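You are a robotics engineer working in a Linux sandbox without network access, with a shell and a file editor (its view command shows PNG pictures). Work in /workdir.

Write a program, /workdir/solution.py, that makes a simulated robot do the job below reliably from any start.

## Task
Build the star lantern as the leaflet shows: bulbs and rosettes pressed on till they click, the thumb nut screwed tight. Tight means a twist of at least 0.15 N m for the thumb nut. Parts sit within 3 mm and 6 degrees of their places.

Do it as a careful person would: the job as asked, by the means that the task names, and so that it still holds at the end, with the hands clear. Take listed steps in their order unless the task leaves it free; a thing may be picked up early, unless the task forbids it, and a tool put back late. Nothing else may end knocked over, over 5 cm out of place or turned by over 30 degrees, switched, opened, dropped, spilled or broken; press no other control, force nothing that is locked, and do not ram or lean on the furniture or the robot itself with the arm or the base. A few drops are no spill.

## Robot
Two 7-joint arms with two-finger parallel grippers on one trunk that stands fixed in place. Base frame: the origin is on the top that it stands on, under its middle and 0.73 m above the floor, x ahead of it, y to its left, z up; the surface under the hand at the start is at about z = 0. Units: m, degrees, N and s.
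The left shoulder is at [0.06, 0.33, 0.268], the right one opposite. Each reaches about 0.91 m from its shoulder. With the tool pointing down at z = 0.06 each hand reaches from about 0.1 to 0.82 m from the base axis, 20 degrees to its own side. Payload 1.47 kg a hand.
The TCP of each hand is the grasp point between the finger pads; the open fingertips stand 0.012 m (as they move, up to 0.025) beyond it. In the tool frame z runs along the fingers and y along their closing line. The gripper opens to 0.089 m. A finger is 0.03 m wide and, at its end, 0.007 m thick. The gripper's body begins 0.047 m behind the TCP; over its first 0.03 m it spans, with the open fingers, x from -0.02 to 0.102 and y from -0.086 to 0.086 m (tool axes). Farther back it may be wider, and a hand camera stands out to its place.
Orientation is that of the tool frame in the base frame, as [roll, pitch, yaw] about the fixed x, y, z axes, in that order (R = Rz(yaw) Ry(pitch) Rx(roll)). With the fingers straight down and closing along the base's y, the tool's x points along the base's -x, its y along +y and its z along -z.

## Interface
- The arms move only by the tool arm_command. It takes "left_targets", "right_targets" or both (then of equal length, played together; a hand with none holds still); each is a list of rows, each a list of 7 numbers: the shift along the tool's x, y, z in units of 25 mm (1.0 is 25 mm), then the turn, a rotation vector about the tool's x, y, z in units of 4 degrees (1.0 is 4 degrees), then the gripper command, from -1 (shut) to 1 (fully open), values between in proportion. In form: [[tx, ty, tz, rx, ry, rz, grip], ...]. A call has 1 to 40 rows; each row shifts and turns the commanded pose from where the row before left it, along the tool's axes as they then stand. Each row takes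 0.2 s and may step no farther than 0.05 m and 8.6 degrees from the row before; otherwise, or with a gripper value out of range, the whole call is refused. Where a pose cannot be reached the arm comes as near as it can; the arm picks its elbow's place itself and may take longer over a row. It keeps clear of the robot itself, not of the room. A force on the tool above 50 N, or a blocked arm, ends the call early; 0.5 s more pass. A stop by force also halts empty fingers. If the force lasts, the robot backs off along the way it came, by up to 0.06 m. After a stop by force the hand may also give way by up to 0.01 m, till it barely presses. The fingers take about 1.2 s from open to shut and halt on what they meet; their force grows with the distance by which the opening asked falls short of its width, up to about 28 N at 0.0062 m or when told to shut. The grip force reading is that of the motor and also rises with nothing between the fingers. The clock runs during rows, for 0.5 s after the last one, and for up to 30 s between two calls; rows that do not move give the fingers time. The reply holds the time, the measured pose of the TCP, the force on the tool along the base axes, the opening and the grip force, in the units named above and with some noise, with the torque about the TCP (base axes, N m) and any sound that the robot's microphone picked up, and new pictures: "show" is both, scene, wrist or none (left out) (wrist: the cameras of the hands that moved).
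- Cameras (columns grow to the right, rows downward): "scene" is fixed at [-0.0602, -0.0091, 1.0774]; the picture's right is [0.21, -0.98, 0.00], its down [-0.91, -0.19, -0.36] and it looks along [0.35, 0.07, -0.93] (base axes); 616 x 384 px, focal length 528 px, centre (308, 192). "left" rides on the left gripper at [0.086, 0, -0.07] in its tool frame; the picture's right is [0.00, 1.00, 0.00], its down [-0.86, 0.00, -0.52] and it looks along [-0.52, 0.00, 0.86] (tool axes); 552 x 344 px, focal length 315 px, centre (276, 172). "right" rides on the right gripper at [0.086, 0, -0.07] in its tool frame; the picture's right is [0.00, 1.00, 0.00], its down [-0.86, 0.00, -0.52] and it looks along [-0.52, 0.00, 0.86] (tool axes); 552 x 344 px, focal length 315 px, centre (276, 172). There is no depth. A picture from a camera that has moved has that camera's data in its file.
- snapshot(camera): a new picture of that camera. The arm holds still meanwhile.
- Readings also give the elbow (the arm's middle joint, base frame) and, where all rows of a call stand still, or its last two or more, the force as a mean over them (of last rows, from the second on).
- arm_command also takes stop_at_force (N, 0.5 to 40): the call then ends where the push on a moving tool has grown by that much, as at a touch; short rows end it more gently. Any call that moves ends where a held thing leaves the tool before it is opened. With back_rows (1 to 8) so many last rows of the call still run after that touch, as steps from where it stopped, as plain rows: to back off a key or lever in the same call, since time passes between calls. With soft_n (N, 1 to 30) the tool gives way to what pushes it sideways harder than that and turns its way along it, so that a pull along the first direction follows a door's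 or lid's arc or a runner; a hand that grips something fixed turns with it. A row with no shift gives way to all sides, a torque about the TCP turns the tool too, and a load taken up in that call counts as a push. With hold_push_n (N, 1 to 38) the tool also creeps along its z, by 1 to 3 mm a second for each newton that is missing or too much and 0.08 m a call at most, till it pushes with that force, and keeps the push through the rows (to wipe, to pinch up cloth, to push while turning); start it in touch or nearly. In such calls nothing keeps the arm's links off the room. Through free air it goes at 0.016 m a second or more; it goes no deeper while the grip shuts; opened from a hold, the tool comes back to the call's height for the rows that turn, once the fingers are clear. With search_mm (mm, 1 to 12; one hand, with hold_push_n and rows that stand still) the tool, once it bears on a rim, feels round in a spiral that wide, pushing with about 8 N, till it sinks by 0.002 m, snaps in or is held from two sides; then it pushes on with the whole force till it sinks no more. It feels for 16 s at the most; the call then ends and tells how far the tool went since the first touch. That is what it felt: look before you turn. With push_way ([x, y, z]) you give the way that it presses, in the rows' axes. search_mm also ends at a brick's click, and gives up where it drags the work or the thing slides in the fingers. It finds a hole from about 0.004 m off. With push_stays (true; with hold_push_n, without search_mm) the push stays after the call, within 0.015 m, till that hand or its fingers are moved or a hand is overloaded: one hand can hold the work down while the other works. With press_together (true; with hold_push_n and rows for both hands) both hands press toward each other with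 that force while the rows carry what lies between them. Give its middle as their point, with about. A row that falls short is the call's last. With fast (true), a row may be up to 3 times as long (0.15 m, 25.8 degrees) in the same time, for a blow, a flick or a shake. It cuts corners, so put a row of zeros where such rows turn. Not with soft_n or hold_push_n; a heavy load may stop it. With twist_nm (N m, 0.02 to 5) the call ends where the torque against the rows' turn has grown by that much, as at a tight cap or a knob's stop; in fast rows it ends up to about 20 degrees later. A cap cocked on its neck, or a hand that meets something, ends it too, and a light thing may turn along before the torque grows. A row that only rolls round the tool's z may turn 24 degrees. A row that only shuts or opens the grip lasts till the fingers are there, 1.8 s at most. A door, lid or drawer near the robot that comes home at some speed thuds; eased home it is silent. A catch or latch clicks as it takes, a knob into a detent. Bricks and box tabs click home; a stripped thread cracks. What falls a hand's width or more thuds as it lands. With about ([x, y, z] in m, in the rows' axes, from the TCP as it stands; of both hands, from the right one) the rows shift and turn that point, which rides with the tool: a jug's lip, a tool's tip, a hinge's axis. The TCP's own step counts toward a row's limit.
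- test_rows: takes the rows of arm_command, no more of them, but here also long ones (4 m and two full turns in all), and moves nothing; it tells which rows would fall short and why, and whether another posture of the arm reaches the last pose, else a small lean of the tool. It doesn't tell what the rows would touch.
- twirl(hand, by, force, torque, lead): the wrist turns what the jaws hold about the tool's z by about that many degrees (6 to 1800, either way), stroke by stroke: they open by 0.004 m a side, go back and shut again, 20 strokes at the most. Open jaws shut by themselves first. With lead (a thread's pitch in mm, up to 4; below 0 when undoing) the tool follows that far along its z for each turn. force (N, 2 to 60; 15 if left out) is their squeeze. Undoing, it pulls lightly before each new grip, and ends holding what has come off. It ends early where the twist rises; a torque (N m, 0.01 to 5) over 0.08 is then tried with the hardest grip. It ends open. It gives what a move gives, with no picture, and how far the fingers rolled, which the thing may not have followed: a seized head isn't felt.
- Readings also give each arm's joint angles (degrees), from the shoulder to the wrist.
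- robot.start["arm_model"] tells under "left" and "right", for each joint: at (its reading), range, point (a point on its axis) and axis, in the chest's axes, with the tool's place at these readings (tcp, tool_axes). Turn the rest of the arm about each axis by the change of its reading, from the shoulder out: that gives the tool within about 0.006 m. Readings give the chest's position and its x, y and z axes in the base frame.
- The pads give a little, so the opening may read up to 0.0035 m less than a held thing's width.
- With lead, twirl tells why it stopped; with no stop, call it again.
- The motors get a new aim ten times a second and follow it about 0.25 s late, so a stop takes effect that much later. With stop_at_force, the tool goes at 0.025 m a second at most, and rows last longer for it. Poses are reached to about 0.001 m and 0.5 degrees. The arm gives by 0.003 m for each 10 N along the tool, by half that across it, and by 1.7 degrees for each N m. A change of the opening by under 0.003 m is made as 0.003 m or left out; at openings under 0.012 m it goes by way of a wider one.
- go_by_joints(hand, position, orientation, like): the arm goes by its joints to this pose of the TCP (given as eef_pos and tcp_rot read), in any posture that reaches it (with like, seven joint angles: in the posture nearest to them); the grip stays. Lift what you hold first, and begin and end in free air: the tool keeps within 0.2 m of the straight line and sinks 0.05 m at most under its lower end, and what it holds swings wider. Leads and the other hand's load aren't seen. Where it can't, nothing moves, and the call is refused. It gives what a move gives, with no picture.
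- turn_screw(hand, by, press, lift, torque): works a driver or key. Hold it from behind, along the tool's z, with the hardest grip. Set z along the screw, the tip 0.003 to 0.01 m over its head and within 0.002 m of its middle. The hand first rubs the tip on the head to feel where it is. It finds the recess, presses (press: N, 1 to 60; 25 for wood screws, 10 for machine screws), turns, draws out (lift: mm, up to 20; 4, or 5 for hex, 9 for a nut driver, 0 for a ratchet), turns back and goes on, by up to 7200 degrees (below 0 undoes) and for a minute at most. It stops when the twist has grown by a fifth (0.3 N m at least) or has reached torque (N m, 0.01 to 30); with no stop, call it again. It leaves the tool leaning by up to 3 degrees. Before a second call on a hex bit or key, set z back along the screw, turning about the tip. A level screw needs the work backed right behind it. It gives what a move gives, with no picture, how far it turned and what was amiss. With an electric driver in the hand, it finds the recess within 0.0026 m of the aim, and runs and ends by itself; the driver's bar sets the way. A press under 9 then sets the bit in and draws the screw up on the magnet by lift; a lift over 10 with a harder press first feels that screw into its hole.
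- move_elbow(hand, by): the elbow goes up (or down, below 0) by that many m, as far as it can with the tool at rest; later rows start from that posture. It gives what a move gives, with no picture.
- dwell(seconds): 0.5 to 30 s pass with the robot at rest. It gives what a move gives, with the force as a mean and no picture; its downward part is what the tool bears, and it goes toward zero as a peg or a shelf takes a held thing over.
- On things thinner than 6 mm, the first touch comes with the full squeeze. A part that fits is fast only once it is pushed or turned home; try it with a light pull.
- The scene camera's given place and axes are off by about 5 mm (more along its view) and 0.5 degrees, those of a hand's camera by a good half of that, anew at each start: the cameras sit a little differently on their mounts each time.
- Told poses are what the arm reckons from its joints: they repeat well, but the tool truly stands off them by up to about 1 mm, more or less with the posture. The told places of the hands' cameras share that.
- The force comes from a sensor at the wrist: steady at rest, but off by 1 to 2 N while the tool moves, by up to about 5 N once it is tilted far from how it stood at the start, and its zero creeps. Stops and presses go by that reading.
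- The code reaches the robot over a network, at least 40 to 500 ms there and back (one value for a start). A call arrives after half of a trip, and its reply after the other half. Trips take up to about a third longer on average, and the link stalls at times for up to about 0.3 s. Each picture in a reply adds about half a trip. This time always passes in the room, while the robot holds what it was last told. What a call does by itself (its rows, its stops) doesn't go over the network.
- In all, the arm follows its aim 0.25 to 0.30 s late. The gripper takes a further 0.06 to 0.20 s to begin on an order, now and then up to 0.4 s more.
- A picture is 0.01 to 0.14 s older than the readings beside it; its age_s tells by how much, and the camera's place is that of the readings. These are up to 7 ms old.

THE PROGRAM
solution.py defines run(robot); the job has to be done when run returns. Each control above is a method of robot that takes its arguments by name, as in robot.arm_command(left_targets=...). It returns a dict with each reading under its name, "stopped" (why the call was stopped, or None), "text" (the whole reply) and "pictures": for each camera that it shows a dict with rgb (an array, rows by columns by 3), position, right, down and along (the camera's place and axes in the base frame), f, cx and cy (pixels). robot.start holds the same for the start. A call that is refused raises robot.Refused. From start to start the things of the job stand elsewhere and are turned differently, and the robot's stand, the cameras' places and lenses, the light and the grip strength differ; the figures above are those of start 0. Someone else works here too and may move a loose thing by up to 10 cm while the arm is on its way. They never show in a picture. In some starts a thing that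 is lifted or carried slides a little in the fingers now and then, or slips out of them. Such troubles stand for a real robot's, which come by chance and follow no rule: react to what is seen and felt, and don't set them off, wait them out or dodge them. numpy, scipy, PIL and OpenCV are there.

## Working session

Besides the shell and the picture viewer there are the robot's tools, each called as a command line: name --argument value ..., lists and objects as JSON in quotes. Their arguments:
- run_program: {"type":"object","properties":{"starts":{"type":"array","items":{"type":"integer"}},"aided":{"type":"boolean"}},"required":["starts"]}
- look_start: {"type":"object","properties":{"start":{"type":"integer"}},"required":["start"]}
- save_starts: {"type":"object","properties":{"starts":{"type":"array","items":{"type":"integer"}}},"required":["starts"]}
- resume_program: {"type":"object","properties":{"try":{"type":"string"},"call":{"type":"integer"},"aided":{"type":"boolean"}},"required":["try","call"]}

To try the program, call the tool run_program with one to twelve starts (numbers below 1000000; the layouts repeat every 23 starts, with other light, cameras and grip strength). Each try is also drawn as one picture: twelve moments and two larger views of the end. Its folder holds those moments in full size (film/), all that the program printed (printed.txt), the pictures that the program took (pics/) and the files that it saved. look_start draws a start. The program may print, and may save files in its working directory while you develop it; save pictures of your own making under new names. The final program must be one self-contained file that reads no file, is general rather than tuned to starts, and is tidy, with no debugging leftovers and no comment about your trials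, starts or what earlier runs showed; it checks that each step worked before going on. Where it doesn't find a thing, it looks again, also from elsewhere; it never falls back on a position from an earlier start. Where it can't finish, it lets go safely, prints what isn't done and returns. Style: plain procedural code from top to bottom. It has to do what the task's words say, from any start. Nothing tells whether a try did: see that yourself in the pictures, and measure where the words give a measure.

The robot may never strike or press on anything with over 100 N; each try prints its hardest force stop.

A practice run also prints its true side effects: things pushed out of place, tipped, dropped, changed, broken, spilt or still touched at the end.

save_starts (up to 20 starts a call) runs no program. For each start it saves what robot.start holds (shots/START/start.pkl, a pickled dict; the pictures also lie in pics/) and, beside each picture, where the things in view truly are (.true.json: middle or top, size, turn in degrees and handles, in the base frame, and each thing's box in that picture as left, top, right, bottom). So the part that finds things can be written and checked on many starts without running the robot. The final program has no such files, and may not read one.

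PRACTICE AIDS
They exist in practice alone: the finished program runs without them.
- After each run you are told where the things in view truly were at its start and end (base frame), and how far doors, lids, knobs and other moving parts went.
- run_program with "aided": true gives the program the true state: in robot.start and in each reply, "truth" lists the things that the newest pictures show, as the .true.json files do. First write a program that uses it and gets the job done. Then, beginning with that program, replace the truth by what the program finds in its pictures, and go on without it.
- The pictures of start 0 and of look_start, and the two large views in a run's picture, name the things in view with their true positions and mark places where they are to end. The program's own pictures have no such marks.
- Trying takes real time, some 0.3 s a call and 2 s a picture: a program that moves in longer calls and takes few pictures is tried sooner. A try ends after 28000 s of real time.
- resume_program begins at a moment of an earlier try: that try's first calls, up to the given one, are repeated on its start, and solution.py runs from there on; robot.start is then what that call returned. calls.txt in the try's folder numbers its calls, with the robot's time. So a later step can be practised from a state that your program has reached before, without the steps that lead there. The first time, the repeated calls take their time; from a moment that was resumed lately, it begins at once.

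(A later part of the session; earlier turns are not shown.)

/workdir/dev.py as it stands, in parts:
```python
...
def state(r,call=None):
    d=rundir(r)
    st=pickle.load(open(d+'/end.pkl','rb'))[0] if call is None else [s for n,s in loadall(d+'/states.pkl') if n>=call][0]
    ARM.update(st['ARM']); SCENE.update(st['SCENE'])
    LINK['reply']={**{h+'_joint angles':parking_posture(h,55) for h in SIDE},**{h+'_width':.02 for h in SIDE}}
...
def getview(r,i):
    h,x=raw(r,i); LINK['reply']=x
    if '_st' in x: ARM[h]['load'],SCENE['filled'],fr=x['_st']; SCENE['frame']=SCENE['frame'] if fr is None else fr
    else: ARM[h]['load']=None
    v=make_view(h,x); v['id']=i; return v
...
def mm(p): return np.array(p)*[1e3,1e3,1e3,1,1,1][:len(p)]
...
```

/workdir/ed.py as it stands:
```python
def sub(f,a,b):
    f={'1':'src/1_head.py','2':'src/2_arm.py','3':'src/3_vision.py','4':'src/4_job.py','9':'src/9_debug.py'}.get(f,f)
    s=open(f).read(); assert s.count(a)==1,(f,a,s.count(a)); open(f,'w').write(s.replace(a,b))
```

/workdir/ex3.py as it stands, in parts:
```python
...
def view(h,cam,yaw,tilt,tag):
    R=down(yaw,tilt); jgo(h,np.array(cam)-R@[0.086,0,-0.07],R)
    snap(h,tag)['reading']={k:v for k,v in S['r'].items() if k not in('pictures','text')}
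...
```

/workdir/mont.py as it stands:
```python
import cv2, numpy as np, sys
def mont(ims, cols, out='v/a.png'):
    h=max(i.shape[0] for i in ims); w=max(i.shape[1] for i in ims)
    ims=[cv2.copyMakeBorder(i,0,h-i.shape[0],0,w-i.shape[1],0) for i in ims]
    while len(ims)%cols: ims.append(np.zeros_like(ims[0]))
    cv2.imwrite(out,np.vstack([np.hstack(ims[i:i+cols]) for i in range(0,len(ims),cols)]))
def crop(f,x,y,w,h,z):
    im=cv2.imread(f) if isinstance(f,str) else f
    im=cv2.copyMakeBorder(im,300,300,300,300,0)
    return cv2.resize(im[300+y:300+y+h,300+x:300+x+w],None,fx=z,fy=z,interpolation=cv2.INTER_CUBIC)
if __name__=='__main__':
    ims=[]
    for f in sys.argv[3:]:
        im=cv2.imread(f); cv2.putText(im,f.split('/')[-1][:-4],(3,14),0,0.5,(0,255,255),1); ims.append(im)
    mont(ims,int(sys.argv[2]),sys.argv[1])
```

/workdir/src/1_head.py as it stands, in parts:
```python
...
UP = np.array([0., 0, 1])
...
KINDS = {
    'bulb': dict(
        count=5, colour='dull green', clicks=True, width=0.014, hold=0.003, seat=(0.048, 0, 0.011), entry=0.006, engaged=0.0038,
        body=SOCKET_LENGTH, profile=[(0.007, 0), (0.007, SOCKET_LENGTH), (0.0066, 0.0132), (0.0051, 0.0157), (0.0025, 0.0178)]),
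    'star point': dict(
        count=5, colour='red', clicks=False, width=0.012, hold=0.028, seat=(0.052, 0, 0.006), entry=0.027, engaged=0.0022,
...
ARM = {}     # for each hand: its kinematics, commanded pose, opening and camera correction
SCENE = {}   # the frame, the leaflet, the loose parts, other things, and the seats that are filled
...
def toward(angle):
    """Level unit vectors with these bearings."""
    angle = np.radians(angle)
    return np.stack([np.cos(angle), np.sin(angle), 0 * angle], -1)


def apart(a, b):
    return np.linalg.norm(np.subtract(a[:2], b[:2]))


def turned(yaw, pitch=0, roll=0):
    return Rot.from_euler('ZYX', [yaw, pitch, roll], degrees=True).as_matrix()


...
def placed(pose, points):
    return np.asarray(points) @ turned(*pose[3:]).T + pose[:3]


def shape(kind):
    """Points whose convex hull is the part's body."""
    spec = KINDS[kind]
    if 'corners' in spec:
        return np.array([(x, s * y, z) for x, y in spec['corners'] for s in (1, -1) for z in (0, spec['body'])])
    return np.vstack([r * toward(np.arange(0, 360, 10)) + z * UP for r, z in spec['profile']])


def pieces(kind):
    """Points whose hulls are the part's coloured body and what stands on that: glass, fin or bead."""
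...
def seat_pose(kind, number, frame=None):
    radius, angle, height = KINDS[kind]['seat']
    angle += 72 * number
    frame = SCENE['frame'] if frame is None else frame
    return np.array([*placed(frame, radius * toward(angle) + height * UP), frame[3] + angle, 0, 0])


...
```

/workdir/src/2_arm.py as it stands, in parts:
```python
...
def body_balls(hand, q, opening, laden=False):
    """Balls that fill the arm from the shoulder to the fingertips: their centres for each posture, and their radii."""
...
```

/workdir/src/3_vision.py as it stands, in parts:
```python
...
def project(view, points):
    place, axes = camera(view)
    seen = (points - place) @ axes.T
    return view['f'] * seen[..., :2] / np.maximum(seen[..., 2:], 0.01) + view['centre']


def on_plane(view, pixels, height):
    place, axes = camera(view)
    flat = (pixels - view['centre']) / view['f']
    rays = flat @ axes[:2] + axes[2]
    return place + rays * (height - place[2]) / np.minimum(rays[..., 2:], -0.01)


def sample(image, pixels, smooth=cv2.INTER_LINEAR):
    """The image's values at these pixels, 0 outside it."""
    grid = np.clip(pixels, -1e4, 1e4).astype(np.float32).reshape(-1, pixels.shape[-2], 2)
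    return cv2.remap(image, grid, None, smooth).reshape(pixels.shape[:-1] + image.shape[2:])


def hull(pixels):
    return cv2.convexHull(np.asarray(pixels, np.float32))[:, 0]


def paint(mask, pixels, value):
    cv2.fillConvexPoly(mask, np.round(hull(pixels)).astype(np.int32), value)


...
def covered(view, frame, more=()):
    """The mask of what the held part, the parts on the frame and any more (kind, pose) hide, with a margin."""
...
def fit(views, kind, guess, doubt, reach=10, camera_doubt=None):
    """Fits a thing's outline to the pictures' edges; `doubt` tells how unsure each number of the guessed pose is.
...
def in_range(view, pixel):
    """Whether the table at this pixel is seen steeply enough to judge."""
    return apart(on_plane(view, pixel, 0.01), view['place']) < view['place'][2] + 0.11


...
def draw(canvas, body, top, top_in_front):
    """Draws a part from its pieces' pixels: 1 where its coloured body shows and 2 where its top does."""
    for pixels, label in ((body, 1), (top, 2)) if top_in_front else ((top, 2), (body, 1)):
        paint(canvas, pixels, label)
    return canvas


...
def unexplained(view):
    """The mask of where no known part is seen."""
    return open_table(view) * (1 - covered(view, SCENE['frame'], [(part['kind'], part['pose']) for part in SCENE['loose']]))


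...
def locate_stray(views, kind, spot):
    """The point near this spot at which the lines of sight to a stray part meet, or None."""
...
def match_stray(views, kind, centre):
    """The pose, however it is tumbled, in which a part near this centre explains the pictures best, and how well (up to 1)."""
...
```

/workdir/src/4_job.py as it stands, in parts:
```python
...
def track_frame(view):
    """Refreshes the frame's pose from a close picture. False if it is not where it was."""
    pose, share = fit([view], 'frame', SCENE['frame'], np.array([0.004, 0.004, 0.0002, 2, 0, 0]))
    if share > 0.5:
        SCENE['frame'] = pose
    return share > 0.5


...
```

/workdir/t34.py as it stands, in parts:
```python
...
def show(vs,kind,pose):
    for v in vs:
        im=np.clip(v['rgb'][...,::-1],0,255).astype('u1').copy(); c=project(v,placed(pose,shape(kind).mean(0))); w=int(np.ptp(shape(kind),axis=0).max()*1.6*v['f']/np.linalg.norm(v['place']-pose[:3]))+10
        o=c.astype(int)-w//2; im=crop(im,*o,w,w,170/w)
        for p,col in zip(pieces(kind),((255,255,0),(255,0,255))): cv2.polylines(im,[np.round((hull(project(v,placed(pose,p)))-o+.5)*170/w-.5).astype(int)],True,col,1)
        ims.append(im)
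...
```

```bash
cd /workdir && python3 - <<'E'
from ed import sub
sub('2',"def body_balls(hand, q, opening, laden=False):","def body_balls(hand, q, opening, load=None):")
sub('2',"""    hand_balls += [(x, 0, 0.035, 0.02) for x in (-0.04, 0, 0.04) if laden]
""","""    if load:
        length, radius, height = shape(load['kind']).max(0)
        hand_balls += [(*load['at'] + load['axes'] @ [x * (length - radius), 0, height / 2], radius + 0.004) for x in (-0.5, 1)]
""")
sub('2',"""LINK['reply'][hand + '_width'], ARM[hand]['load'] is not None)""","""LINK['reply'][hand + '_width'], ARM[hand]['load'])""")
sub('2',"""    for route in ([q], *arches, [last, q], [first, q], [first, last, q]):""",
"""    raised = np.array([0, -10, 0, 0, 0, 0, 0])
    for route in ([q], *arches, [last, q], [first, q], [first, last, q], [now + raised, first, last, q + raised, q]):""")
sub('3',">= 0.25 * expected.sum()",">= 0.2 * expected.sum()")
sub('4','''def track_frame(view):
    """Refreshes the frame's pose from a close picture. False if it is not where it was."""
    pose, share = fit([view], 'frame', SCENE['frame'], np.array([0.004, 0.004, 0.0002, 2, 0, 0]))
''','''def track_frame(view):
    """Refreshes the frame's pose from a close picture. False if it is not where it was."""
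    turn = 2 if view['place'][2] > 0.18 else 0.03  # from lower down, too little of it is seen to judge its turn
    pose, share = fit([view], 'frame', SCENE['frame'], np.array([0.004, 0.004, 0.0002, turn, 0, 0]))
''')
E
cat t34.py; grep -h STRAY runs/023*/log.txt | wc -l; grep -H "STRAY" runs/023_start{6,22}/log.txt | cut -c1-200
```

```text
from dev import *
r='022_start6'; state(r); SCENE['loose']=[p for p in SCENE['loose'] if p['kind']!='star point' or apart(p['pose'],(.314,-.134))>.05]
ims=[]
def show(vs,kind,pose):
    for v in vs:
        im=np.clip(v['rgb'][...,::-1],0,255).astype('u1').copy(); c=project(v,placed(pose,shape(kind).mean(0))); w=int(np.ptp(shape(kind),axis=0).max()*1.6*v['f']/np.linalg.norm(v['place']-pose[:3]))+10
        o=c.astype(int)-w//2; im=crop(im,*o,w,w,170/w)
        for p,col in zip(pieces(kind),((255,255,0),(255,0,255))): cv2.polylines(im,[np.round((hull(project(v,placed(pose,p)))-o+.5)*170/w-.5).astype(int)],True,col,1)
        ims.append(im)
if __name__=='__main__':
  for ids in ((70,79,81,86),(90,99,104,106)):
    vs=[getview(r,i) for i in ids]; t=time.time()
    c=locate_stray(vs,'star point',(.314,-.134)); pose,sc=match_stray(vs,'star point',c); print(mm(c),mm(pose),sc,time.time()-t,'lowest',1e3*placed(pose,shape('star point'))[:,2].min())
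    show(vs,'star point',pose)
  mont(ims,8,'v/a.png')
13
runs/023_start6/log.txt: 391  607.2   STRAY star point [76, 77, 78, 79] [ 267.3 -164.7   11.1] [ 267.1 -163.9    0.7  178.3   -4.7   -2.5] lean 5 score 0.78
runs/023_start22/log.txt: 320  554.2   STRAY bulb [61, 62, 63, 64] [199.  196.5   8.5] [195.6 197.2   5.4  76.   63.8  82.3] lean 87 score 0.88
```

```bash
cd /workdir && cat > t43.py <<'E'
from dev import *
import re
for d in sorted(glob.glob('runs/023*')):
    r=d[5:]; state(r)
    i=sorted({int(m[1]) for m in re.finditer(r'shows bulb (\d+)',open(d+'/log.txt').read())})[0]
    v=getview(r,i); k=SCENE['filled'][-1][1]
    sp=seat_pose('bulb',k)
    e=(draw(np.zeros_like(v['free']),*[project(v,placed(sp,p)) for p in pieces('bulb')],True)==2)&(v['free']>0)
    hsv=cv2.cvtColor(v['rgb'],cv2.COLOR_RGB2HSV)
    fr=np.zeros_like(v['free']); paint(fr,project(v,SCENE['frame'][:3]+0.11*toward(np.arange(0,360,20))),1)
    fr=(fr>0)&(hsv[...,1]>0.1)&(v['free']>0)&(covered(v,SCENE['frame'])==0)
    np.set_printoptions(precision=2)
    print(r[4:],'glass h',np.percentile(hsv[e][:,0],[15,50,85]).round(),'s',np.percentile(hsv[e][:,1],[15,50,85]),'frame h',np.percentile(hsv[fr][:,0],[50,95,99]).round(),'s',np.percentile(hsv[fr][:,1],[50,95,99]))
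E
python3 t43.py
```

```text
start1 glass h [51. 56. 71.] s [0.13 0.16 0.2 ] frame h [35. 39. 42.] s [0.12 0.16 0.17]
start12 glass h [43. 47. 55.] s [0.14 0.22 0.24] frame h [34. 36. 37.] s [0.12 0.16 0.17]
start15 glass h [44. 48. 57.] s [0.14 0.2  0.23] frame h [34. 38. 40.] s [0.11 0.14 0.17]
start16 glass h [44. 48. 60.] s [0.14 0.2  0.24] frame h [35. 40. 44.] s [0.11 0.17 0.21]
start17 glass h [43. 48. 56.] s [0.17 0.21 0.24] frame h [ 34.  39. 210.] s [0.11 0.15 0.17]
start18 glass h [46. 51. 56.] s [0.15 0.18 0.2 ] frame h [35. 39. 40.] s [0.11 0.15 0.18]
start19 glass h [47. 60. 68.] s [0.12 0.17 0.23] frame h [35. 41. 45.] s [0.12 0.17 0.2 ]
start20 glass h [43. 44. 50.] s [0.19 0.25 0.26] frame h [35. 37. 39.] s [0.12 0.19 0.22]
start21 glass h [42. 45. 51.] s [0.17 0.24 0.27] frame h [34. 38. 40.] s [0.13 0.17 0.2 ]
start22 glass h [43. 46. 54.] s [0.17 0.21 0.23] frame h [34. 37. 40.] s [0.11 0.14 0.15]
start6 glass h [45. 48. 52.] s [0.16 0.19 0.21] frame h [36. 38. 40.] s [0.11 0.14 0.16]
start7 glass h [45. 48. 55.] s [0.16 0.2  0.24] frame h [35. 38. 39.] s [0.11 0.16 0.17]
```

```bash
cd /workdir && python3 - <<'E'
from ed import sub
sub('3',"""    view['red'] = np.float32(((hue < 20)""","""    view['glass'] = np.float32((hue > 42) & (hue < 100) & (vivid > 0.1) & (vivid < 0.4)) * (1 - view['dull green'])
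    view['red'] = np.float32(((hue < 20)""")
sub('3','''def stray_patches(view, kind):
    """The middles of the patches that have this kind's colour and about its size, and belong to no known part."""
    mask = cv2.morphologyEx(view[KINDS[kind]['colour']], cv2.MORPH_CLOSE, np.ones((5, 5))) * unexplained(view)
    _, _, stats, middles = cv2.connectedComponentsWithStats(np.uint8(mask))
    depths = (on_plane(view, middles, 0.015) - view['place']) @ view['axes'][2]
    sizes = stats[:, 4] * (depths / view['f']) ** 2 / cv2.contourArea(hull(shape(kind)[:, :2]))
    return [pixel for pixel, size in zip(middles[1:], sizes[1:]) if 0.15 < size < 2.5 and in_range(view, pixel)]
''','''def colours(view, kind):
    """The masks of the colours that this kind's body and top have."""
    return view[KINDS[kind]['colour']], view['glass' if kind == 'bulb' else 'gold']


def stray_patches(view, kind):
    """The middles of the patches that have this kind's colours and about its size, and belong to no known part."""
    body, top = colours(view, kind)
    mask = cv2.morphologyEx(cv2.medianBlur(np.maximum(body, top), 3), cv2.MORPH_CLOSE, np.ones((5, 5))) * unexplained(view)
    count, labels, stats, middles = cv2.connectedComponentsWithStats(np.uint8(mask))
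    depths = (on_plane(view, middles, 0.015) - view['place']) @ view['axes'][2]
    sizes = stats[:, 4] * (depths / view['f']) ** 2 / cv2.contourArea(hull(shape(kind)[:, :2]))
    return [middles[i] for i in range(1, count) if 0.25 < sizes[i] < 3 and body[labels == i].mean() > 0.05 and in_range(view, middles[i])]
''')
sub('3',"middle, size = body.mean(0), np.ptp(shape(kind), axis=0).max()","middle, size = 0.45 * shape(kind).max(0) * UP, np.ptp(shape(kind), axis=0).max()")
sub('3','''        own, gold = sample(view[KINDS[kind]['colour']], grid), sample(view['gold'], grid)
        top_reward = -own if kind == 'bulb' else 2 * gold - 1
        body_reward = 2 * own - 1 - gold * (KINDS[kind]['colour'] != 'gold')
        crops.append((view, pixel, cell, np.stack([body_reward, top_reward]) * sample(unexplained(view), grid)))
''','''        masks = np.array([sample(mask, grid) for mask in colours(view, kind)])
        crops.append((view, pixel, cell, (3 * masks - masks.max(0) - 1) * sample(unexplained(view), grid)))
''')
E
cat > t44.py <<'E'
from t34 import *
for r,ids,kind,spot in [('023_start7',(39,40,41,42),'bulb',(.347,-.043)),('023_start16',(37,38,39,40),'bulb',(.386,.07)),('023_start19',(75,76,77,78),'bulb',(.299,-.047)),('023_start21',(86,87,88,89),'bulb',(.395,-.018)),('023_start22',(61,62,63,64),'bulb',(.199,.196)),('023_start6',(76,77,78,79),'star point',(.267,-.165)),('022_start6',(70,79,81,86),'star point',(.314,-.134)),('022_start6',(90,99,104,106),'star point',(.314,-.134))]:
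    state(r); SCENE['loose']=[p for p in SCENE['loose'] if p['kind']!=kind or apart(p['pose'],spot)>.05]
    vs=[getview(r,i) for i in ids]; t=time.time()
    c=locate_stray(vs,kind,spot); pose,sc=match_stray(vs,kind,c); print(mm(c),mm(pose),'lean %.0f'%np.degrees(np.arccos(turned(*pose[3:])[2,2])),'%.2f %.1fs'%(sc,time.time()-t),'seat',min(1e3*np.linalg.norm((pose-seat_pose(kind,k))[:3]) for k in range(5)).round(1))
    show(vs,kind,pose)
mont(ims,8)
E
python3 t44.py
```

```text
[347.6 -43.1  16.8] [347.2 -42.9  12.4 -32.4   3.1   1.4] lean 3 0.78 0.4s seat 1.8
[386.5  70.3  17.9] [ 385.9   70.3   13.2 -108.1   -1.5   -4. ] lean 4 0.76 0.4s seat 2.2
[298.6 -47.1  18.1] [298.3 -47.   13.1  60.7   1.    1.5] lean 2 0.85 0.4s seat 2.4
[394.8 -17.4  16.5] [394.8 -17.8  11.7  50.    0.3  -1.1] lean 1 0.72 0.3s seat 1.0
[202.7 196.4   6.6] [ 195.1  197.5    7.5 -126.6   73.7 -119.2] lean 98 0.80 0.3s seat 163.4
[ 267.2 -164.7   12.1] [ 266.9 -165.6   27.9  177.7    1.1  178. ] lean 178 0.81 0.5s seat 149.3
[ 326.  -128.7   24.9] [ 324.5 -143.5   31.8 -141.8   16.6  134.6] lean 132 0.68 0.5s seat 106.8
[ 321.2 -132.8   17.6] [ 324.7 -142.1   32.5 -144.5   15.8  135.4] lean 133 0.95 0.5s seat 109.5
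```

View /workdir/v/a.png

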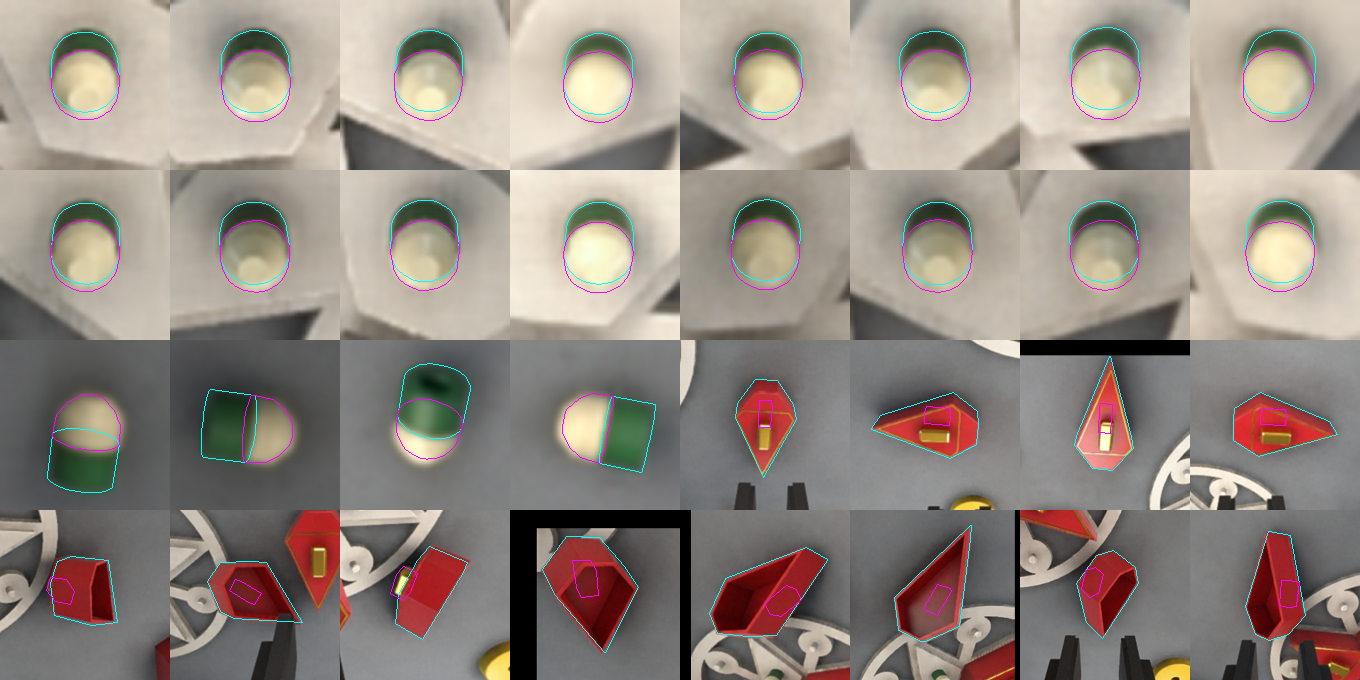

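```bash
cd /workdir && python3 - <<'E'
from ed import sub
sub('3','''    return view[KINDS[kind]['colour']], view['glass' if kind == 'bulb' else 'gold']
''','''    body, top = view[KINDS[kind]['colour']], view['glass'] if kind == 'bulb' else cv2.medianBlur(view['gold'], 5)
    return body * (1 - top) if kind == 'star point' else body, top
''')
sub('3','''        foot, reward = centre + x[:3] * size / 2 - R @ middle, 0
        for view, pixel, cell, rewards in crops:
            pixels = (project(view, foot + np.vstack([body, top]) @ R.T) - pixel) / cell + 40
''','''        foot, reward = centre + x[:3] * size / 2 - R @ middle, 0
        points = foot + np.vstack([body, top]) @ R.T
        for view, pixel, cell, rewards in crops:
            pixels = (project(view, points) - pixel) / cell + 40
''')
sub('3',"        return 1 - reward / max(most, 1)\n","        return 1 - reward / max(most, 1) + 15 * max(-0.001 - points[:, 2].min(), 0)\n")
E
python3 t44.py
```

```text
[347.6 -43.1  16.8] [347.2 -42.9  12.4 -32.4   3.1   1.4] lean 3 0.78 0.3s seat 1.8
[386.5  70.3  17.9] [ 385.9   70.3   13.2 -108.1   -1.5   -4. ] lean 4 0.76 0.3s seat 2.2
[298.6 -47.1  18.1] [298.3 -47.   13.1  60.7   1.    1.5] lean 2 0.85 0.4s seat 2.4
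[394.8 -17.4  16.5] [394.8 -17.8  11.7  50.    0.3  -1.1] lean 1 0.72 0.4s seat 1.0
[202.7 196.4   6.6] [195.1 197.5   7.5 133.   80.2 141.8] lean 98 0.80 0.4s seat 163.3
[ 267.2 -164.7   12.1] [ 267.2 -164.5    1.   177.    -0.4   -0.6] lean 1 0.64 0.6s seat 146.7
[ 326.1 -128.7   24.9] [ 324.7 -143.6   33.1 -144.3   15.4  131.6] lean 130 0.69 0.5s seat 107.2
[ 321.2 -132.8   17.6] [ 325.5 -141.9   32.3 -143.4   15.4  133.1] lean 131 0.95 0.5s seat 109.2
```

```bash
cd /workdir && grep -H -B4 "left the tool" runs/*/log.txt | grep -E "\. (go_by|arm_c)|picked" | sed -E 's/runs\///; s/\/log.txt//; s/ +/ /g' | cut -c1-150
```

```text
012_start10- 886 1718.2 . arm_c l [389.9 289.9 26.7] F [0.6, -0.4, -1.1] w 47.1 {'stop_at_force': 4} 
012_start10- 887 1720.8 . arm_c l [390. 289.8 27. ] F [0.6, -0.6, -0.7] w 35.9 
012_start10- 888 1722.5 . arm_c l [389.5 289.9 53.6] F [0.4, -0.6, -1.4] w 35.9 
012_start10: 889 1724.0 . arm_c l [389. 290.1 107.5] F [0.3, -0.6, -1.6] w 0.0 stopped in row 4 (left hand): the held thing left the tool; the command
018_start0- 158 226.6 . arm_c l [386.9 104. 51. ] F [-0.7, -0.7, 5.9] w 8.4 
018_start0- 159 227.7 . arm_c l [387.1 104.1 50.3] F [-1.1, 1.4, 15.9] w 9.7 
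018_start0- 160 229.0 . arm_c l [387.1 104.3 50.2] F [0.2, 0.5, 8.2] w 9.7 
018_start0- 161 230.6 . arm_c l [387. 104.2 50.4] F [1.1, -1.1, 4.6] w 9.2 
018_start0: 162 231.7 . arm_c l [387.4 104.4 53.1] F [0.0, -0.1, -0.3] w 7.1 stopped in row 1 (left hand): the held thing left the tool; the commanded
018_start0- 238 312.2 . arm_c l [379.6 104.5 50.7] F [0.4, 1.1, 8.1] w 8.8 
018_start0- 239 313.3 . arm_c l [379.8 104.5 50.3] F [-1.0, 1.1, 16.1] w 9.7 
018_start0- 240 314.4 . arm_c l [379.8 104.5 50.1] F [0.3, 0.2, 8.6] w 9.7 
018_start0- 241 316.0 . arm_c l [379.8 104.5 50.5] F [0.8, -0.7, 3.7] w 9.2 
018_start0: 242 316.9 . arm_c l [378.8 104.9 48.6] F [-0.5, -0.9, 1.3] w 12.0 stopped in row 1 (left hand): the held thing left the tool; the commande
018_start0- 243 318.0 . arm_c l [379.2 105. 50.5] F [-2.0, 0.9, 5.1] w 8.8 
018_start0- 244 318.9 . arm_c l [379.3 104.8 52.1] F [-1.5, 0.4, 3.0] w 6.9 
018_start0- 245 319.8 . arm_c l [379.3 104.9 52.8] F [-1.4, 1.8, 2.4] w 5.6 
018_start0: 246 320.7 . arm_c l [379.5 104.2 62.4] F [-0.2, 0.0, -0.5] w 8.8 stopped in row 1 (left hand): the held thing left the tool; the commanded
018_start0- 255 331.9 . arm_c l [380.4 104.9 50.8] F [0.3, -0.2, 3.9] w 8.4 
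018_start0- 256 332.7 . arm_c l [380.4 104.9 51.4] F [-1.0, -0.8, 2.8] w 7.6 
018_start0- 257 333.6 . arm_c l [380.4 104.8 51.7] F [-1.2, 0.7, 2.4] w 7.1 
018_start0- 258 334.4 . arm_c l [380.4 104.9 52.4] F [-0.8, 0.5, 1.8] w 6.0 
018_start0: 259 335.3 . arm_c l [379.5 104.8 61.3] F [-0.1, 0.2, -0.6] w 7.1 stopped in row 1 (left hand): the held thing left the tool; the commanded
018_start0- 318 397.8 . arm_c l [380.8 104.9 50.9] F [0.3, 0.1, 7.9] w 8.8 
018_start0- 319 398.8 . arm_c l [380.7 104.8 50.3] F [-1.1, 0.8, 15.9] w 9.7 
018_start0- 320 399.9 . arm_c l [380.8 104.9 50.1] F [0.4, -0.4, 8.3] w 9.7 
018_start0- 321 401.6 . arm_c l [380.8 104.8 50.2] F [1.5, 0.5, 4.8] w 9.7 
018_start0: 322 402.5 . arm_c l [379.9 105.1 48.8] F [-0.1, -0.7, -0.1] w 11.2 stopped in row 1 (left hand): the held thing left the tool; the command
018_start0- 323 404.6 . arm_c l [380.3 105.3 50.1] F [-1.8, 0.7, 4.1] w 9.7 
018_start0: 324 406.0 . arm_c l [380.2 105.6 49.9] F [-0.2, 0.1, -0.5] w 12.5 stopped in row 1 (left hand): the held thing left the tool; the commande
018_start0- 325 407.5 . arm_c l [380.5 105.1 51.7] F [-1.3, 0.8, 3.3] w 6.9 
018_start0: 326 408.3 . arm_c l [379.8 105.6 60.1] F [-0.1, 0.1, -0.8] w 8.0 stopped in row 1 (left hand): the held thing left the tool; the commanded
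018_start0- 398 484.6 . arm_c l [380.6 104.9 51.2] F [1.4, -0.1, 4.8] w 8.4 
018_start0- 399 485.7 . arm_c l [380.5 105.1 50. ] F [-0.8, 0.9, 16.8] w 9.7 
018_start0- 400 486.9 . arm_c l [380.6 105.3 49.9] F [0.9, 0.1, 8.6] w 9.7 
018_start0- 401 488.6 . arm_c l [380.7 105.3 49.9] F [0.4, 0.1, 5.5] w 9.7 
018_start0: 402 489.5 . arm_c l [379.7 105.4 48.5] F [-0.1, 0.2, -0.5] w 13.6 stopped in row 1 (left hand): the held thing left the tool; the commande
018_start0: 403 490.9 . arm_c l [379.1 105.9 57.9] F [-0.1, 0.3, -0.7] w 4.1 stopped in row 1 (left hand): the held thing left the tool; the commanded
018_start0- 474 564.6 . arm_c l [381.2 104.2 52.1] F [0.0, 0.8, -0.2] w 8.0 {'stop_at_force': 3} stopped in row 5 (left hand): touch
018_start0- 475 566.3 . arm_c l [380.5 104.6 51. ] F [-0.1, 0.7, 6.4] w 8.4 
018_start0- 476 567.4 . arm_c l [380.2 104.8 50.1] F [-0.9, 1.1, 16.5] w 9.7 
018_start0- 477 568.6 . arm_c l [380.1 104.8 50. ] F [0.3, 0.1, 8.7] w 9.7 
018_start0: 478 570.2 . arm_c l [381.3 104.1 54. ] F [-0.8, -2.0, 2.9] w 6.0 stopped in row 1 (left hand): the held thing left the tool; the commanded
018_start0: 479 572.8 . arm_c l [381.2 104.5 53.2] F [0.0, 0.4, -0.4] w 8.0 stopped in row 1 (left hand): the held thing left the tool; the commanded 
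018_start0- 555 652.2 . arm_c l [381.1 104.9 51. ] F [1.3, -0.1, 5.1] w 8.4 
018_start0- 556 653.3 . arm_c l [381.2 104.9 50. ] F [0.5, 0.2, 15.4] w 9.7 
018_start0- 557 655.2 . arm_c l [381.4 104.9 50. ] F [-0.5, -0.6, 10.7] w 9.7 
018_start0- 558 656.3 . arm_c l [381.4 104.8 50.1] F [1.8, 0.9, 4.8] w 9.7 
018_start0: 559 657.4 . arm_c l [382.2 104.3 53.4] F [-0.6, -0.6, 1.5] w 8.0 stopped in row 1 (left hand): the held thing left the tool; the commanded
018_start0- 596 697.6 . arm_c l [380.6 105. 50.8] F [-0.4, -0.6, 6.6] w 8.8 
018_start0- 597 698.7 . arm_c l [380.6 104.7 50. ] F [-1.2, 1.1, 17.4] w 9.7 
018_start0- 598 700.0 . arm_c l [380.7 104.6 49.8] F [0.5, -0.2, 8.7] w 9.7 
018_start0- 599 701.6 . arm_c l [380.6 104.8 50.1] F [0.0, -1.2, 5.7] w 9.2 
018_start0: 600 702.6 . arm_c l [379.6 104.8 49.3] F [0.3, -0.3, 1.6] w 10.8 stopped in row 1 (left hand): the held thing left the tool; the commanded
018_start0- 601 703.7 . arm_c l [379.5 104.9 50.6] F [-0.2, 0.2, 2.7] w 8.4 
018_start0- 602 704.6 . arm_c l [379.8 104.9 51.8] F [-0.4, 0.5, 1.9] w 7.1 
018_start0- 603 705.4 . arm_c l [380. 104.9 52.4] F [-0.6, 2.5, 1.2] w 6.4 
018_start0: 604 706.3 . arm_c l [380.6 104.1 62. ] F [0.2, 0.3, -0.6] w 8.0 stopped in row 1 (left hand): the held thing left the tool; the commanded 
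018_start0- 682 789.5 . arm_c l [381.9 104.2 99.6] F [0.7, 0.5, -1.9] w 11.6 
018_start0- 683 791.1 . arm_c l [381.8 104.2 99.4] F [0.7, 0.5, -1.8] w 11.6 {'show': 'wrist'} 
018_start0: 684 791.9 . arm_c l [381.9 104.7 132.6] F [0.2, 0.6, -0.6] w 7.6 stopped in row 3 (left hand): the held thing left the tool; the commanded
018_start0- 727 840.6 . arm_c l [400.4 109.5 50.3] F [0.8, 0.2, 6.0] w 9.7 
018_start0- 728 841.5 . arm_c l [400.7 109.4 51.2] F [-1.1, 1.4, 6.1] w 8.0 
018_start0- 729 842.9 . arm_c l [400.8 109.3 52.1] F [-1.0, 0.3, 3.7] w 6.4 
018_start0- 730 843.7 . arm_c l [400.9 109.4 53.1] F [-0.8, 0.0, 2.6] w 5.2 
018_start0: 731 844.6 . arm_c l [401. 109.5 53.5] F [0.3, 0.2, -0.6] w 8.0 stopped in row 1 (left hand): the held thing left the tool; the commanded p
018_start0- 858 981.2 . arm_c l [399.8 109.2 50.9] F [0.7, 0.3, 6.1] w 8.4 
018_start0- 859 982.3 . arm_c l [399.6 109.4 50.4] F [0.1, 1.4, 15.5] w 9.7 
018_start0- 860 983.6 . arm_c l [399.7 109.5 50.4] F [-0.5, -0.7, 10.3] w 9.7 
018_start0- 861 984.6 . arm_c l [399.7 109.5 50.3] F [1.2, 0.9, 4.2] w 9.2 
018_start0: 862 986.2 . arm_c l [400.5 107.6 54.2] F [-0.4, -1.0, 1.1] w 7.6 stopped in row 1 (left hand): the held thing left the tool; the commanded
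018_start0- 925 1053.7 . arm_c l [399.8 109.3 50.9] F [-0.1, 1.2, 6.0] w 8.4 
018_start0- 926 1054.8 . arm_c l [399.7 109.2 49.9] F [-0.2, 1.2, 15.1] w 9.7 
018_start0- 927 1056.0 . arm_c l [399.8 109.2 49.9] F [0.1, 1.1, 10.2] w 9.7 
018_start0- 928 1057.1 . arm_c l [399.8 109.3 50. ] F [-0.7, -0.8, 4.8] w 9.2 
018_start0: 929 1058.8 . arm_c l [400.1 108.4 53.6] F [-1.0, -1.0, 1.3] w 8.0 stopped in row 1 (left hand): the held thing left the tool; the commande
018_start0-1022 1157.6 . arm_c l [398.7 110. 49.3] F [-2.0, 0.9, 3.8] w 10.8 
018_start0-1023 1158.5 . arm_c l [399. 110.2 51.2] F [-1.6, 1.0, 4.3] w 8.0 
018_start0-1024 1159.4 . arm_c l [399. 110.4 51.8] F [-1.0, 0.4, 2.8] w 6.9 
018_start0-1025 1160.2 . arm_c l [399.1 110.2 52.6] F [-0.8, 1.8, 1.9] w 5.6 
018_start0:1026 1161.1 . arm_c l [399.1 109.8 62.8] F [0.1, 0.0, -0.6] w 8.0 stopped in row 1 (left hand): the held thing left the tool; the commanded
018_start0-1150 1294.5 . arm_c l [420.9 83.4 50.2] F [-0.2, 0.7, 4.8] w 9.7 
018_start0-1151 1295.4 . arm_c l [420.4 84. 49.5] F [0.4, -0.1, -0.4] w 17.6 
018_start0-1152 1297.1 . arm_c l [420.4 84.1 50.7] F [-1.4, 1.3, 3.8] w 8.4 
018_start0-1153 1298.5 . arm_c l [420.5 83.9 51.7] F [-0.7, 0.8, 2.4] w 6.9 
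018_start0:1154 1299.4 . arm_c l [420.2 84. 60.3] F [0.1, 0.3, -0.6] w 8.4 stopped in row 1 (left hand): the held thing left the tool; the commanded p
018_start0-1213 1362.4 . arm_c l [419.7 84.1 51.1] F [1.3, 0.1, 4.2] w 8.4 
018_start0-1214 1363.4 . arm_c l [419.7 84.3 50.1] F [-0.7, 1.0, 15.1] w 9.7 
018_start0-1215 1364.7 . arm_c l [419.7 84.3 50. ] F [-0.3, 0.8, 10.3] w 9.7 
018_start0-1216 1365.8 . arm_c l [419.8 84.3 50.3] F [1.3, -1.2, 3.6] w 9.2 
018_start0:1217 1367.4 . arm_c l [418.8 84.1 51. ] F [0.3, 0.3, -0.7] w 8.8 stopped in row 1 (left hand): the held thing left the tool; the commanded 
018_start0-1306 1461.5 . arm_c l [420.5 84.3 50.4] F [0.7, 0.3, 7.0] w 8.8 
018_start0-1307 1462.5 . arm_c l [420.3 84.1 50. ] F [-1.3, 1.2, 16.8] w 9.7 
018_start0-1308 1463.6 . arm_c l [420.4 84.1 49.8] F [0.6, -0.1, 7.4] w 9.7 
018_start0-1309 1465.2 . arm_c l [420.3 84.1 50.3] F [1.6, -1.0, 4.6] w 9.2 
018_start0:1310 1466.3 . arm_c l [419.4 85. 47.8] F [0.4, 0.1, -1.1] w 16.0 stopped in row 1 (left hand): the held thing left the tool; the commanded 
018_start0:1311 1467.1 . arm_c l [419.3 84.9 57.2] F [0.3, 0.2, -1.1] w 6.4 stopped in row 1 (left hand): the held thing left the tool; the commanded 
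018_start5- 130 195.0 . arm_c l [377. 31. 50.7] F [0.0, 0.0, 5.9] w 8.4 
018_start5- 131 196.1 . arm_c l [377. 31.2 49.9] F [-0.7, 0.5, 15.3] w 9.3 
018_start5- 132 197.4 . arm_c l [377. 31.2 49.9] F [0.0, -0.8, 10.2] w 9.3 
018_start5- 133 198.5 . arm_c l [377.1 31. 49.8] F [-1.0, -0.4, 5.5] w 9.3 
018_start5: 134 200.3 . arm_c l [376.4 30.9 51.2] F [-1.4, 1.0, 4.0] w 7.5 stopped in row 1 (left hand): the held thing left the tool; the commanded p
018_start5- 135 202.6 . arm_c l [376.3 30.9 51.7] F [-1.0, 0.7, 3.0] w 6.7 
018_start5- 136 203.5 . arm_c l [376.9 30.5 53.7] F [-0.5, 0.3, 4.2] w 1.7 
018_start5: 137 204.4 . arm_c l [377.1 30. 53.7] F [-0.2, -0.2, -0.1] w 8.1 stopped in row 1 (left hand): the held thing left the tool; the commanded 
018_start5- 197 271.4 . arm_c l [376.6 31.2 50.7] F [-0.4, -0.2, 6.9] w 8.4 
018_start5- 198 272.5 . arm_c l [376.4 31.5 49.7] F [-0.7, 0.5, 15.6] w 9.3 
018_start5- 199 273.8 . arm_c l [376.4 31.5 49.8] F [0.8, 0.0, 8.7] w 9.3 
018_start5- 200 274.9 . arm_c l [376.5 31.5 49.8] F [0.8, -0.7, 4.9] w 9.3 
018_start5: 201 275.9 . arm_c l [377.5 30.6 53.3] F [0.6, -0.8, 1.6] w 8.1 stopped in row 1 (left hand): the held thing left the tool; the commanded p
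018_start5- 266 350.0 . arm_c l [376.5 30.9 50. ] F [-0.4, -0.8, 10.3] w 9.6 
018_start5- 267 351.1 . arm_c l [376.4 31.2 51.2] F [-0.7, 0.3, 8.2] w 7.5 
018_start5- 268 352.9 . arm_c l [375.3 31.1 52.2] F [-1.4, 0.7, 3.9] w 6.4 
018_start5- 269 354.3 . arm_c l [375.3 31. 52.5] F [-1.1, 0.6, 3.2] w 6.1 
018_start5: 270 355.3 . arm_c l [376.4 30. 53.2] F [-0.5, -0.3, 0.1] w 8.1 stopped in row 1 (left hand): the held thing left the tool; the commanded p
018_start9- 165 244.8 . arm_c l [433.4 102.9 50.8] F [-0.3, -0.2, 6.4] w 8.4 
018_start9- 166 245.9 . arm_c l [433.4 102.9 50.3] F [0.2, 0.1, 15.1] w 9.3 
018_start9- 167 247.1 . arm_c l [433.5 102.9 50.3] F [0.8, -0.6, 9.9] w 9.3 
018_start9- 168 248.1 . arm_c l [433.6 103. 50.6] F [0.0, -0.5, 7.5] w 8.7 
018_start9: 169 249.8 . arm_c l [432.3 103.5 48.4] F [-0.2, 0.5, 0.3] w 16.4 stopped in row 1 (left hand): the held thing left the tool; the commanded
018_start9- 170 250.6 . arm_c l [432.9 103.5 50.5] F [0.3, 0.6, 4.9] w 8.7 
018_start9- 171 251.4 . arm_c l [433. 103.4 50.9] F [-0.8, 0.9, 3.2] w 8.1 
018_start9- 172 252.3 . arm_c l [433. 103.3 52.6] F [-0.2, 0.6, 1.6] w 5.9 
018_start9: 173 253.1 . arm_c l [432.8 103.3 61.7] F [-0.2, 0.3, 0.0] w 8.4 stopped in row 1 (left hand): the held thing left the tool; the commanded 
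018_start9- 394 479.6 . arm_c l [431.5 103. 50.2] F [0.6, -0.3, 9.9] w 9.3 
018_start9- 395 480.6 . arm_c l [431.5 103. 50.2] F [0.9, -0.9, 4.6] w 9.3 
018_start9- 396 481.6 . arm_c l [431.7 102.7 52.1] F [-0.2, 0.6, 5.8] w 6.5 
018_start9- 397 483.1 . arm_c l [431.4 102.8 51.9] F [-1.8, 1.4, 4.2] w 6.8 
018_start9: 398 484.5 . arm_c l [433.7 102.4 54.4] F [0.8, 0.3, 1.7] w 6.8 stopped in row 1 (left hand): the held thing left the tool; the commanded p
018_start9: 399 486.3 . arm_c l [433.4 102.5 54.4] F [0.0, 0.4, 0.9] w 6.8 stopped in row 1 (left hand): the held thing left the tool; the commanded p
018_start9- 477 566.4 . arm_c l [430.9 103.8 50.2] F [0.6, -0.9, 4.6] w 9.3 
018_start9- 478 567.4 . arm_c l [430.9 103.8 50.2] F [0.6, 0.2, 3.3] w 9.3 
018_start9- 479 568.2 . arm_c l [430.9 103.9 51.2] F [0.3, -1.0, 4.3] w 8.1 
018_start9- 480 569.6 . arm_c l [430.8 103.8 52. ] F [0.4, -0.2, 3.1] w 6.8 
018_start9: 481 570.4 . arm_c l [433.1 103.1 54.2] F [0.9, -0.2, 3.2] w 8.1 stopped in row 1 (left hand): the held thing left the tool; the commanded 
018_start9- 580 672.6 . arm_c l [431. 103.7 50.8] F [-0.5, -0.3, 5.8] w 8.4 
018_start9- 581 673.6 . arm_c l [430.8 103.7 50.2] F [-0.9, 1.5, 15.9] w 9.3 
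018_start9- 582 674.8 . arm_c l [430.7 103.8 50.2] F [1.0, -0.9, 8.5] w 9.6 
018_start9- 583 675.8 . arm_c l [430.8 103.6 50.2] F [1.0, 0.4, 3.4] w 9.6 
018_start9: 584 676.9 . arm_c l [430.3 104.9 48.5] F [0.4, -0.1, 1.6] w 12.1 stopped in row 1 (left hand): the held thing left the tool; the commanded
018_start9: 585 678.2 . arm_c l [429.8 105. 58.1] F [0.0, 0.1, 0.4] w 2.5 stopped in row 1 (left hand): the held thing left the tool; the commanded po
018_start9- 647 743.3 . arm_c l [429.4 104.8 50.2] F [0.7, 0.0, 3.7] w 9.3 
018_start9- 648 744.3 . arm_c l [429.4 104.8 50.2] F [0.5, 0.1, 3.5] w 9.3 
018_start9- 649 745.1 . arm_c l [429.5 104.7 51. ] F [-0.6, 0.8, 4.8] w 8.1 
018_start9- 650 746.5 . arm_c l [429.4 104.8 52.1] F [0.0, 0.3, 2.9] w 6.5 
018_start9: 651 747.3 . arm_c l [429.5 105.5 52.1] F [-0.1, 0.4, 0.1] w 8.1 stopped in row 1 (left hand): the held thing left the tool; the commanded 
018_start9- 688 786.1 . arm_c l [429.4 104.5 50.3] F [-0.4, 0.9, 5.6] w 9.3 
018_start9- 689 787.2 . arm_c l [429.4 104.5 50.3] F [0.3, 0.4, 3.4] w 9.3 
018_start9- 690 788.0 . arm_c l [429.2 104.6 51.1] F [0.3, -1.0, 4.3] w 8.1 
018_start9- 691 789.3 . arm_c l [429.3 104.5 51.9] F [0.3, -0.2, 3.0] w 6.8 
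018_start9: 692 790.1 . arm_c l [429.2 103.6 52.8] F [0.2, 0.4, 0.3] w 8.4 stopped in row 1 (left hand): the held thing left the tool; the commanded p
018_start9- 795 896.2 . arm_c l [428.1 105.6 49.1] F [-0.1, 0.4, 0.7] w 16.4 
018_start9- 796 897.9 . arm_c l [428.7 105.4 51.2] F [0.2, 1.6, 4.5] w 8.1 
018_start9- 797 898.8 . arm_c l [428.7 105.4 51.6] F [-0.5, 0.7, 3.6] w 7.1 
018_start9- 798 899.6 . arm_c l [429. 105.4 53. ] F [-2.3, 1.4, 2.5] w 5.3 
018_start9: 799 900.4 . arm_c l [429.4 105.3 62.8] F [0.0, 0.2, 0.4] w 8.1 stopped in row 1 (left hand): the held thing left the tool; the commanded p
018_start9- 846 949.2 . arm_c l [428.6 105.4 50. ] F [-0.5, 0.6, 15.2] w 9.3 
018_start9- 847 950.4 . arm_c l [428.6 105.4 50. ] F [0.1, -0.1, 10.2] w 9.3 
018_start9- 848 951.4 . arm_c l [428.7 105.3 50.1] F [-0.2, 0.8, 5.7] w 9.3 
018_start9- 849 952.4 . arm_c l [428.6 106.6 49.2] F [1.4, 1.5, 1.2] w 10.9 
018_start9: 850 954.3 . arm_c l [428.4 106.4 49.3] F [-0.4, 0.0, 1.7] w 10.9 stopped in row 1 (left hand): the held thing left the tool; the commanded
018_start9- 851 955.6 . arm_c l [428.3 106.1 50.8] F [-1.0, 0.5, 3.1] w 8.4 
018_start9- 852 956.5 . arm_c l [428.4 106.1 51.9] F [-0.5, 1.8, 1.6] w 6.8 
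018_start9: 853 957.3 . arm_c l [428.5 105.4 61.8] F [0.0, 0.5, 0.4] w 7.1 stopped in row 1 (left hand): the held thing left the tool; the commanded p
018_start9- 912 1017.7 . arm_c l [427.7 105.5 51.1] F [-0.6, 0.0, 5.2] w 8.4 
018_start9- 913 1018.7 . arm_c l [427.5 105.8 50.1] F [-0.3, 0.2, 14.9] w 9.3 
018_start9- 914 1019.9 . arm_c l [427.6 105.7 50.2] F [-0.8, 1.3, 11.5] w 9.3 
018_start9- 915 1020.9 . arm_c l [427.6 105.6 50.2] F [0.7, 0.3, 3.2] w 9.3 
018_start9: 916 1022.2 . arm_c l [428.1 105. 53.6] F [1.2, 0.5, 2.2] w 8.1 stopped in row 1 (left hand): the held thing left the tool; the commanded p
018_start9-1036 1145.5 . arm_c l [427.1 104.7 50.1] F [1.0, -0.9, 5.4] w 9.3 
018_start9-1037 1146.3 . arm_c l [427.2 105.3 51.2] F [-0.4, 1.2, 9.5] w 9.3 
018_start9-1038 1147.7 . arm_c l [427.5 104.4 52.3] F [-1.9, 1.1, 1.7] w 6.5 
018_start9-1039 1148.7 . arm_c l [427.7 104.2 52.8] F [-1.0, 0.8, 1.2] w 5.6 
018_start9:1040 1149.5 . arm_c l [428.2 104.2 53.6] F [0.1, 0.4, 0.6] w 7.1 stopped in row 1 (left hand): the held thing left the tool; the commanded 
018_start9-1090 1201.3 . arm_c l [427.6 105.1 50.3] F [0.0, 0.6, 6.0] w 9.3 
018_start9-1091 1202.3 . arm_c l [427.5 105.4 51.1] F [1.0, -0.5, 2.9] w 8.4 
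018_start9-1092 1203.7 . arm_c l [427.5 105.4 51.7] F [-1.4, 1.1, 3.8] w 7.1 
018_start9-1093 1205.0 . arm_c l [427.1 105. 52.4] F [-0.6, 0.8, 2.8] w 5.9 
018_start9:1094 1205.8 . arm_c l [427. 105.1 52.1] F [-0.1, 0.3, 0.5] w 7.7 stopped in row 1 (left hand): the held thing left the tool; the commanded 
018_start9-1313 1433.3 . arm_c l [424.7 105.7 50.1] F [0.4, -0.8, 10.4] w 9.3 
018_start9-1314 1434.4 . arm_c l [425. 105.7 52.3] F [-0.1, 0.7, 5.9] w 6.5 
018_start9-1315 1436.1 . arm_c l [424.4 106.1 51.3] F [-1.7, 2.0, 5.0] w 7.7 
018_start9-1316 1437.5 . arm_c l [424.3 105.9 52.5] F [-1.2, 1.5, 3.0] w 5.9 
018_start9:1317 1438.3 . arm_c l [424.4 106. 53.4] F [-0.1, 0.6, 0.2] w 8.4 stopped in row 1 (left hand): the held thing left the tool; the commanded 
022_start10- 429 834.6 . arm_c l [ 345.5 -296.6 53.3] F [-0.4, -0.9, 0.7] w 20.7 {'stop_at_force': 4} 
022_start10- 430 837.3 . arm_c l [ 345.3 -296. 53.1] F [-0.3, -0.6, 1.6] w 12.0 
022_start10- 431 839.2 . arm_c l [ 345. -295.8 79.1] F [-0.5, -0.7, -1.0] w 12.0 
022_start10: 432 840.6 . arm_c l [ 345.1 -296.2 139.6] F [-0.5, -0.9, -0.7] w 0.0 stopped in row 5 (left hand): the held thing left the tool; the comm
022_start15- 104 174.8 . go_by l [ 130.4 -125.5 149.6] F [17.9, -17.5, 3.6] w 6.1 (array([ 72, 3, 10, 128, -1, 47, -67]), 'LIKE', array([ 82., 3., 0.,
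022_start15- 105 176.3 . go_by l [ 129.6 -124.5 148.3] F [17.0, -15.3, 2.6] w 6.1 (array([ 72, 3, 10, 128, -2, 47, -37]), 'LIKE', array([ 82., 3., -0.
022_start15- 106 177.8 . go_by l [404.6 335.6 139.6] F [0.5, 0.1, -1.3] w 6.1 [ 0 -17 -1 150 0 47 -90] 
022_start15- 108 180.2 . arm_c l [410.3 334.8 50.5] F [-2.4, -1.6, 24.2] w 6.1 
022_start15: 109 182.2 . arm_c l [404.7 334.4 140. ] F [0.5, 0.1, 0.4] w 0.0 stopped in row 7 (left hand): the held thing left the tool; the commanded
022_start17- 207 335.5 . arm_c r [135. 250.9 56.3] F [1.2, 0.1, -1.3] w 28.8 {'show': 'wrist'} 
022_start17- 208 337.2 . arm_c r [134.5 250.7 28.7] F [0.8, 0.0, -1.1] w 28.8 {'stop_at_force': 4} 
022_start17: 209 339.5 . arm_c r [134.4 250.5 28.4] F [1.0, -0.1, -1.1] w 0.0 stopped in row 1 (right hand): the held thing left the tool; the command
022_start6- 385 594.4 . arm_c l [ 422.7 -212.5 140. ] F [-0.1, 0.2, -0.1] w 12.0 
022_start6- 385 596.1 picked left [-0. 0. 53.6]
022_start6: 386 596.1 . go_by l [ 392.7 -115.2 150.3] F [0.6, 0.6, 0.5] w 0.0 (array([ 53, 20, 0, 104, 0, 56, -39]), 'LIKE', array([ 51., 8., -0., 122
023_start6- 367 571.6 . arm_c l [ 264.5 -187.9 140.1] F [-0.2, 0.3, 0.5] w 11.2 stops so far: 1, the hardest at 56 N
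023_start6- 367 573.3 picked left [ 0.4 -0. 53.5]
023_start6: 368 573.3 . go_by l [ 264.7 -187.9 140.1] F [-0.2, 0.3, 0.5] w 0.0 (array([ 64, 22, 5, 103, -2, 55, -107]), 'LIKE', array([ 55., 0., 0., 1
```

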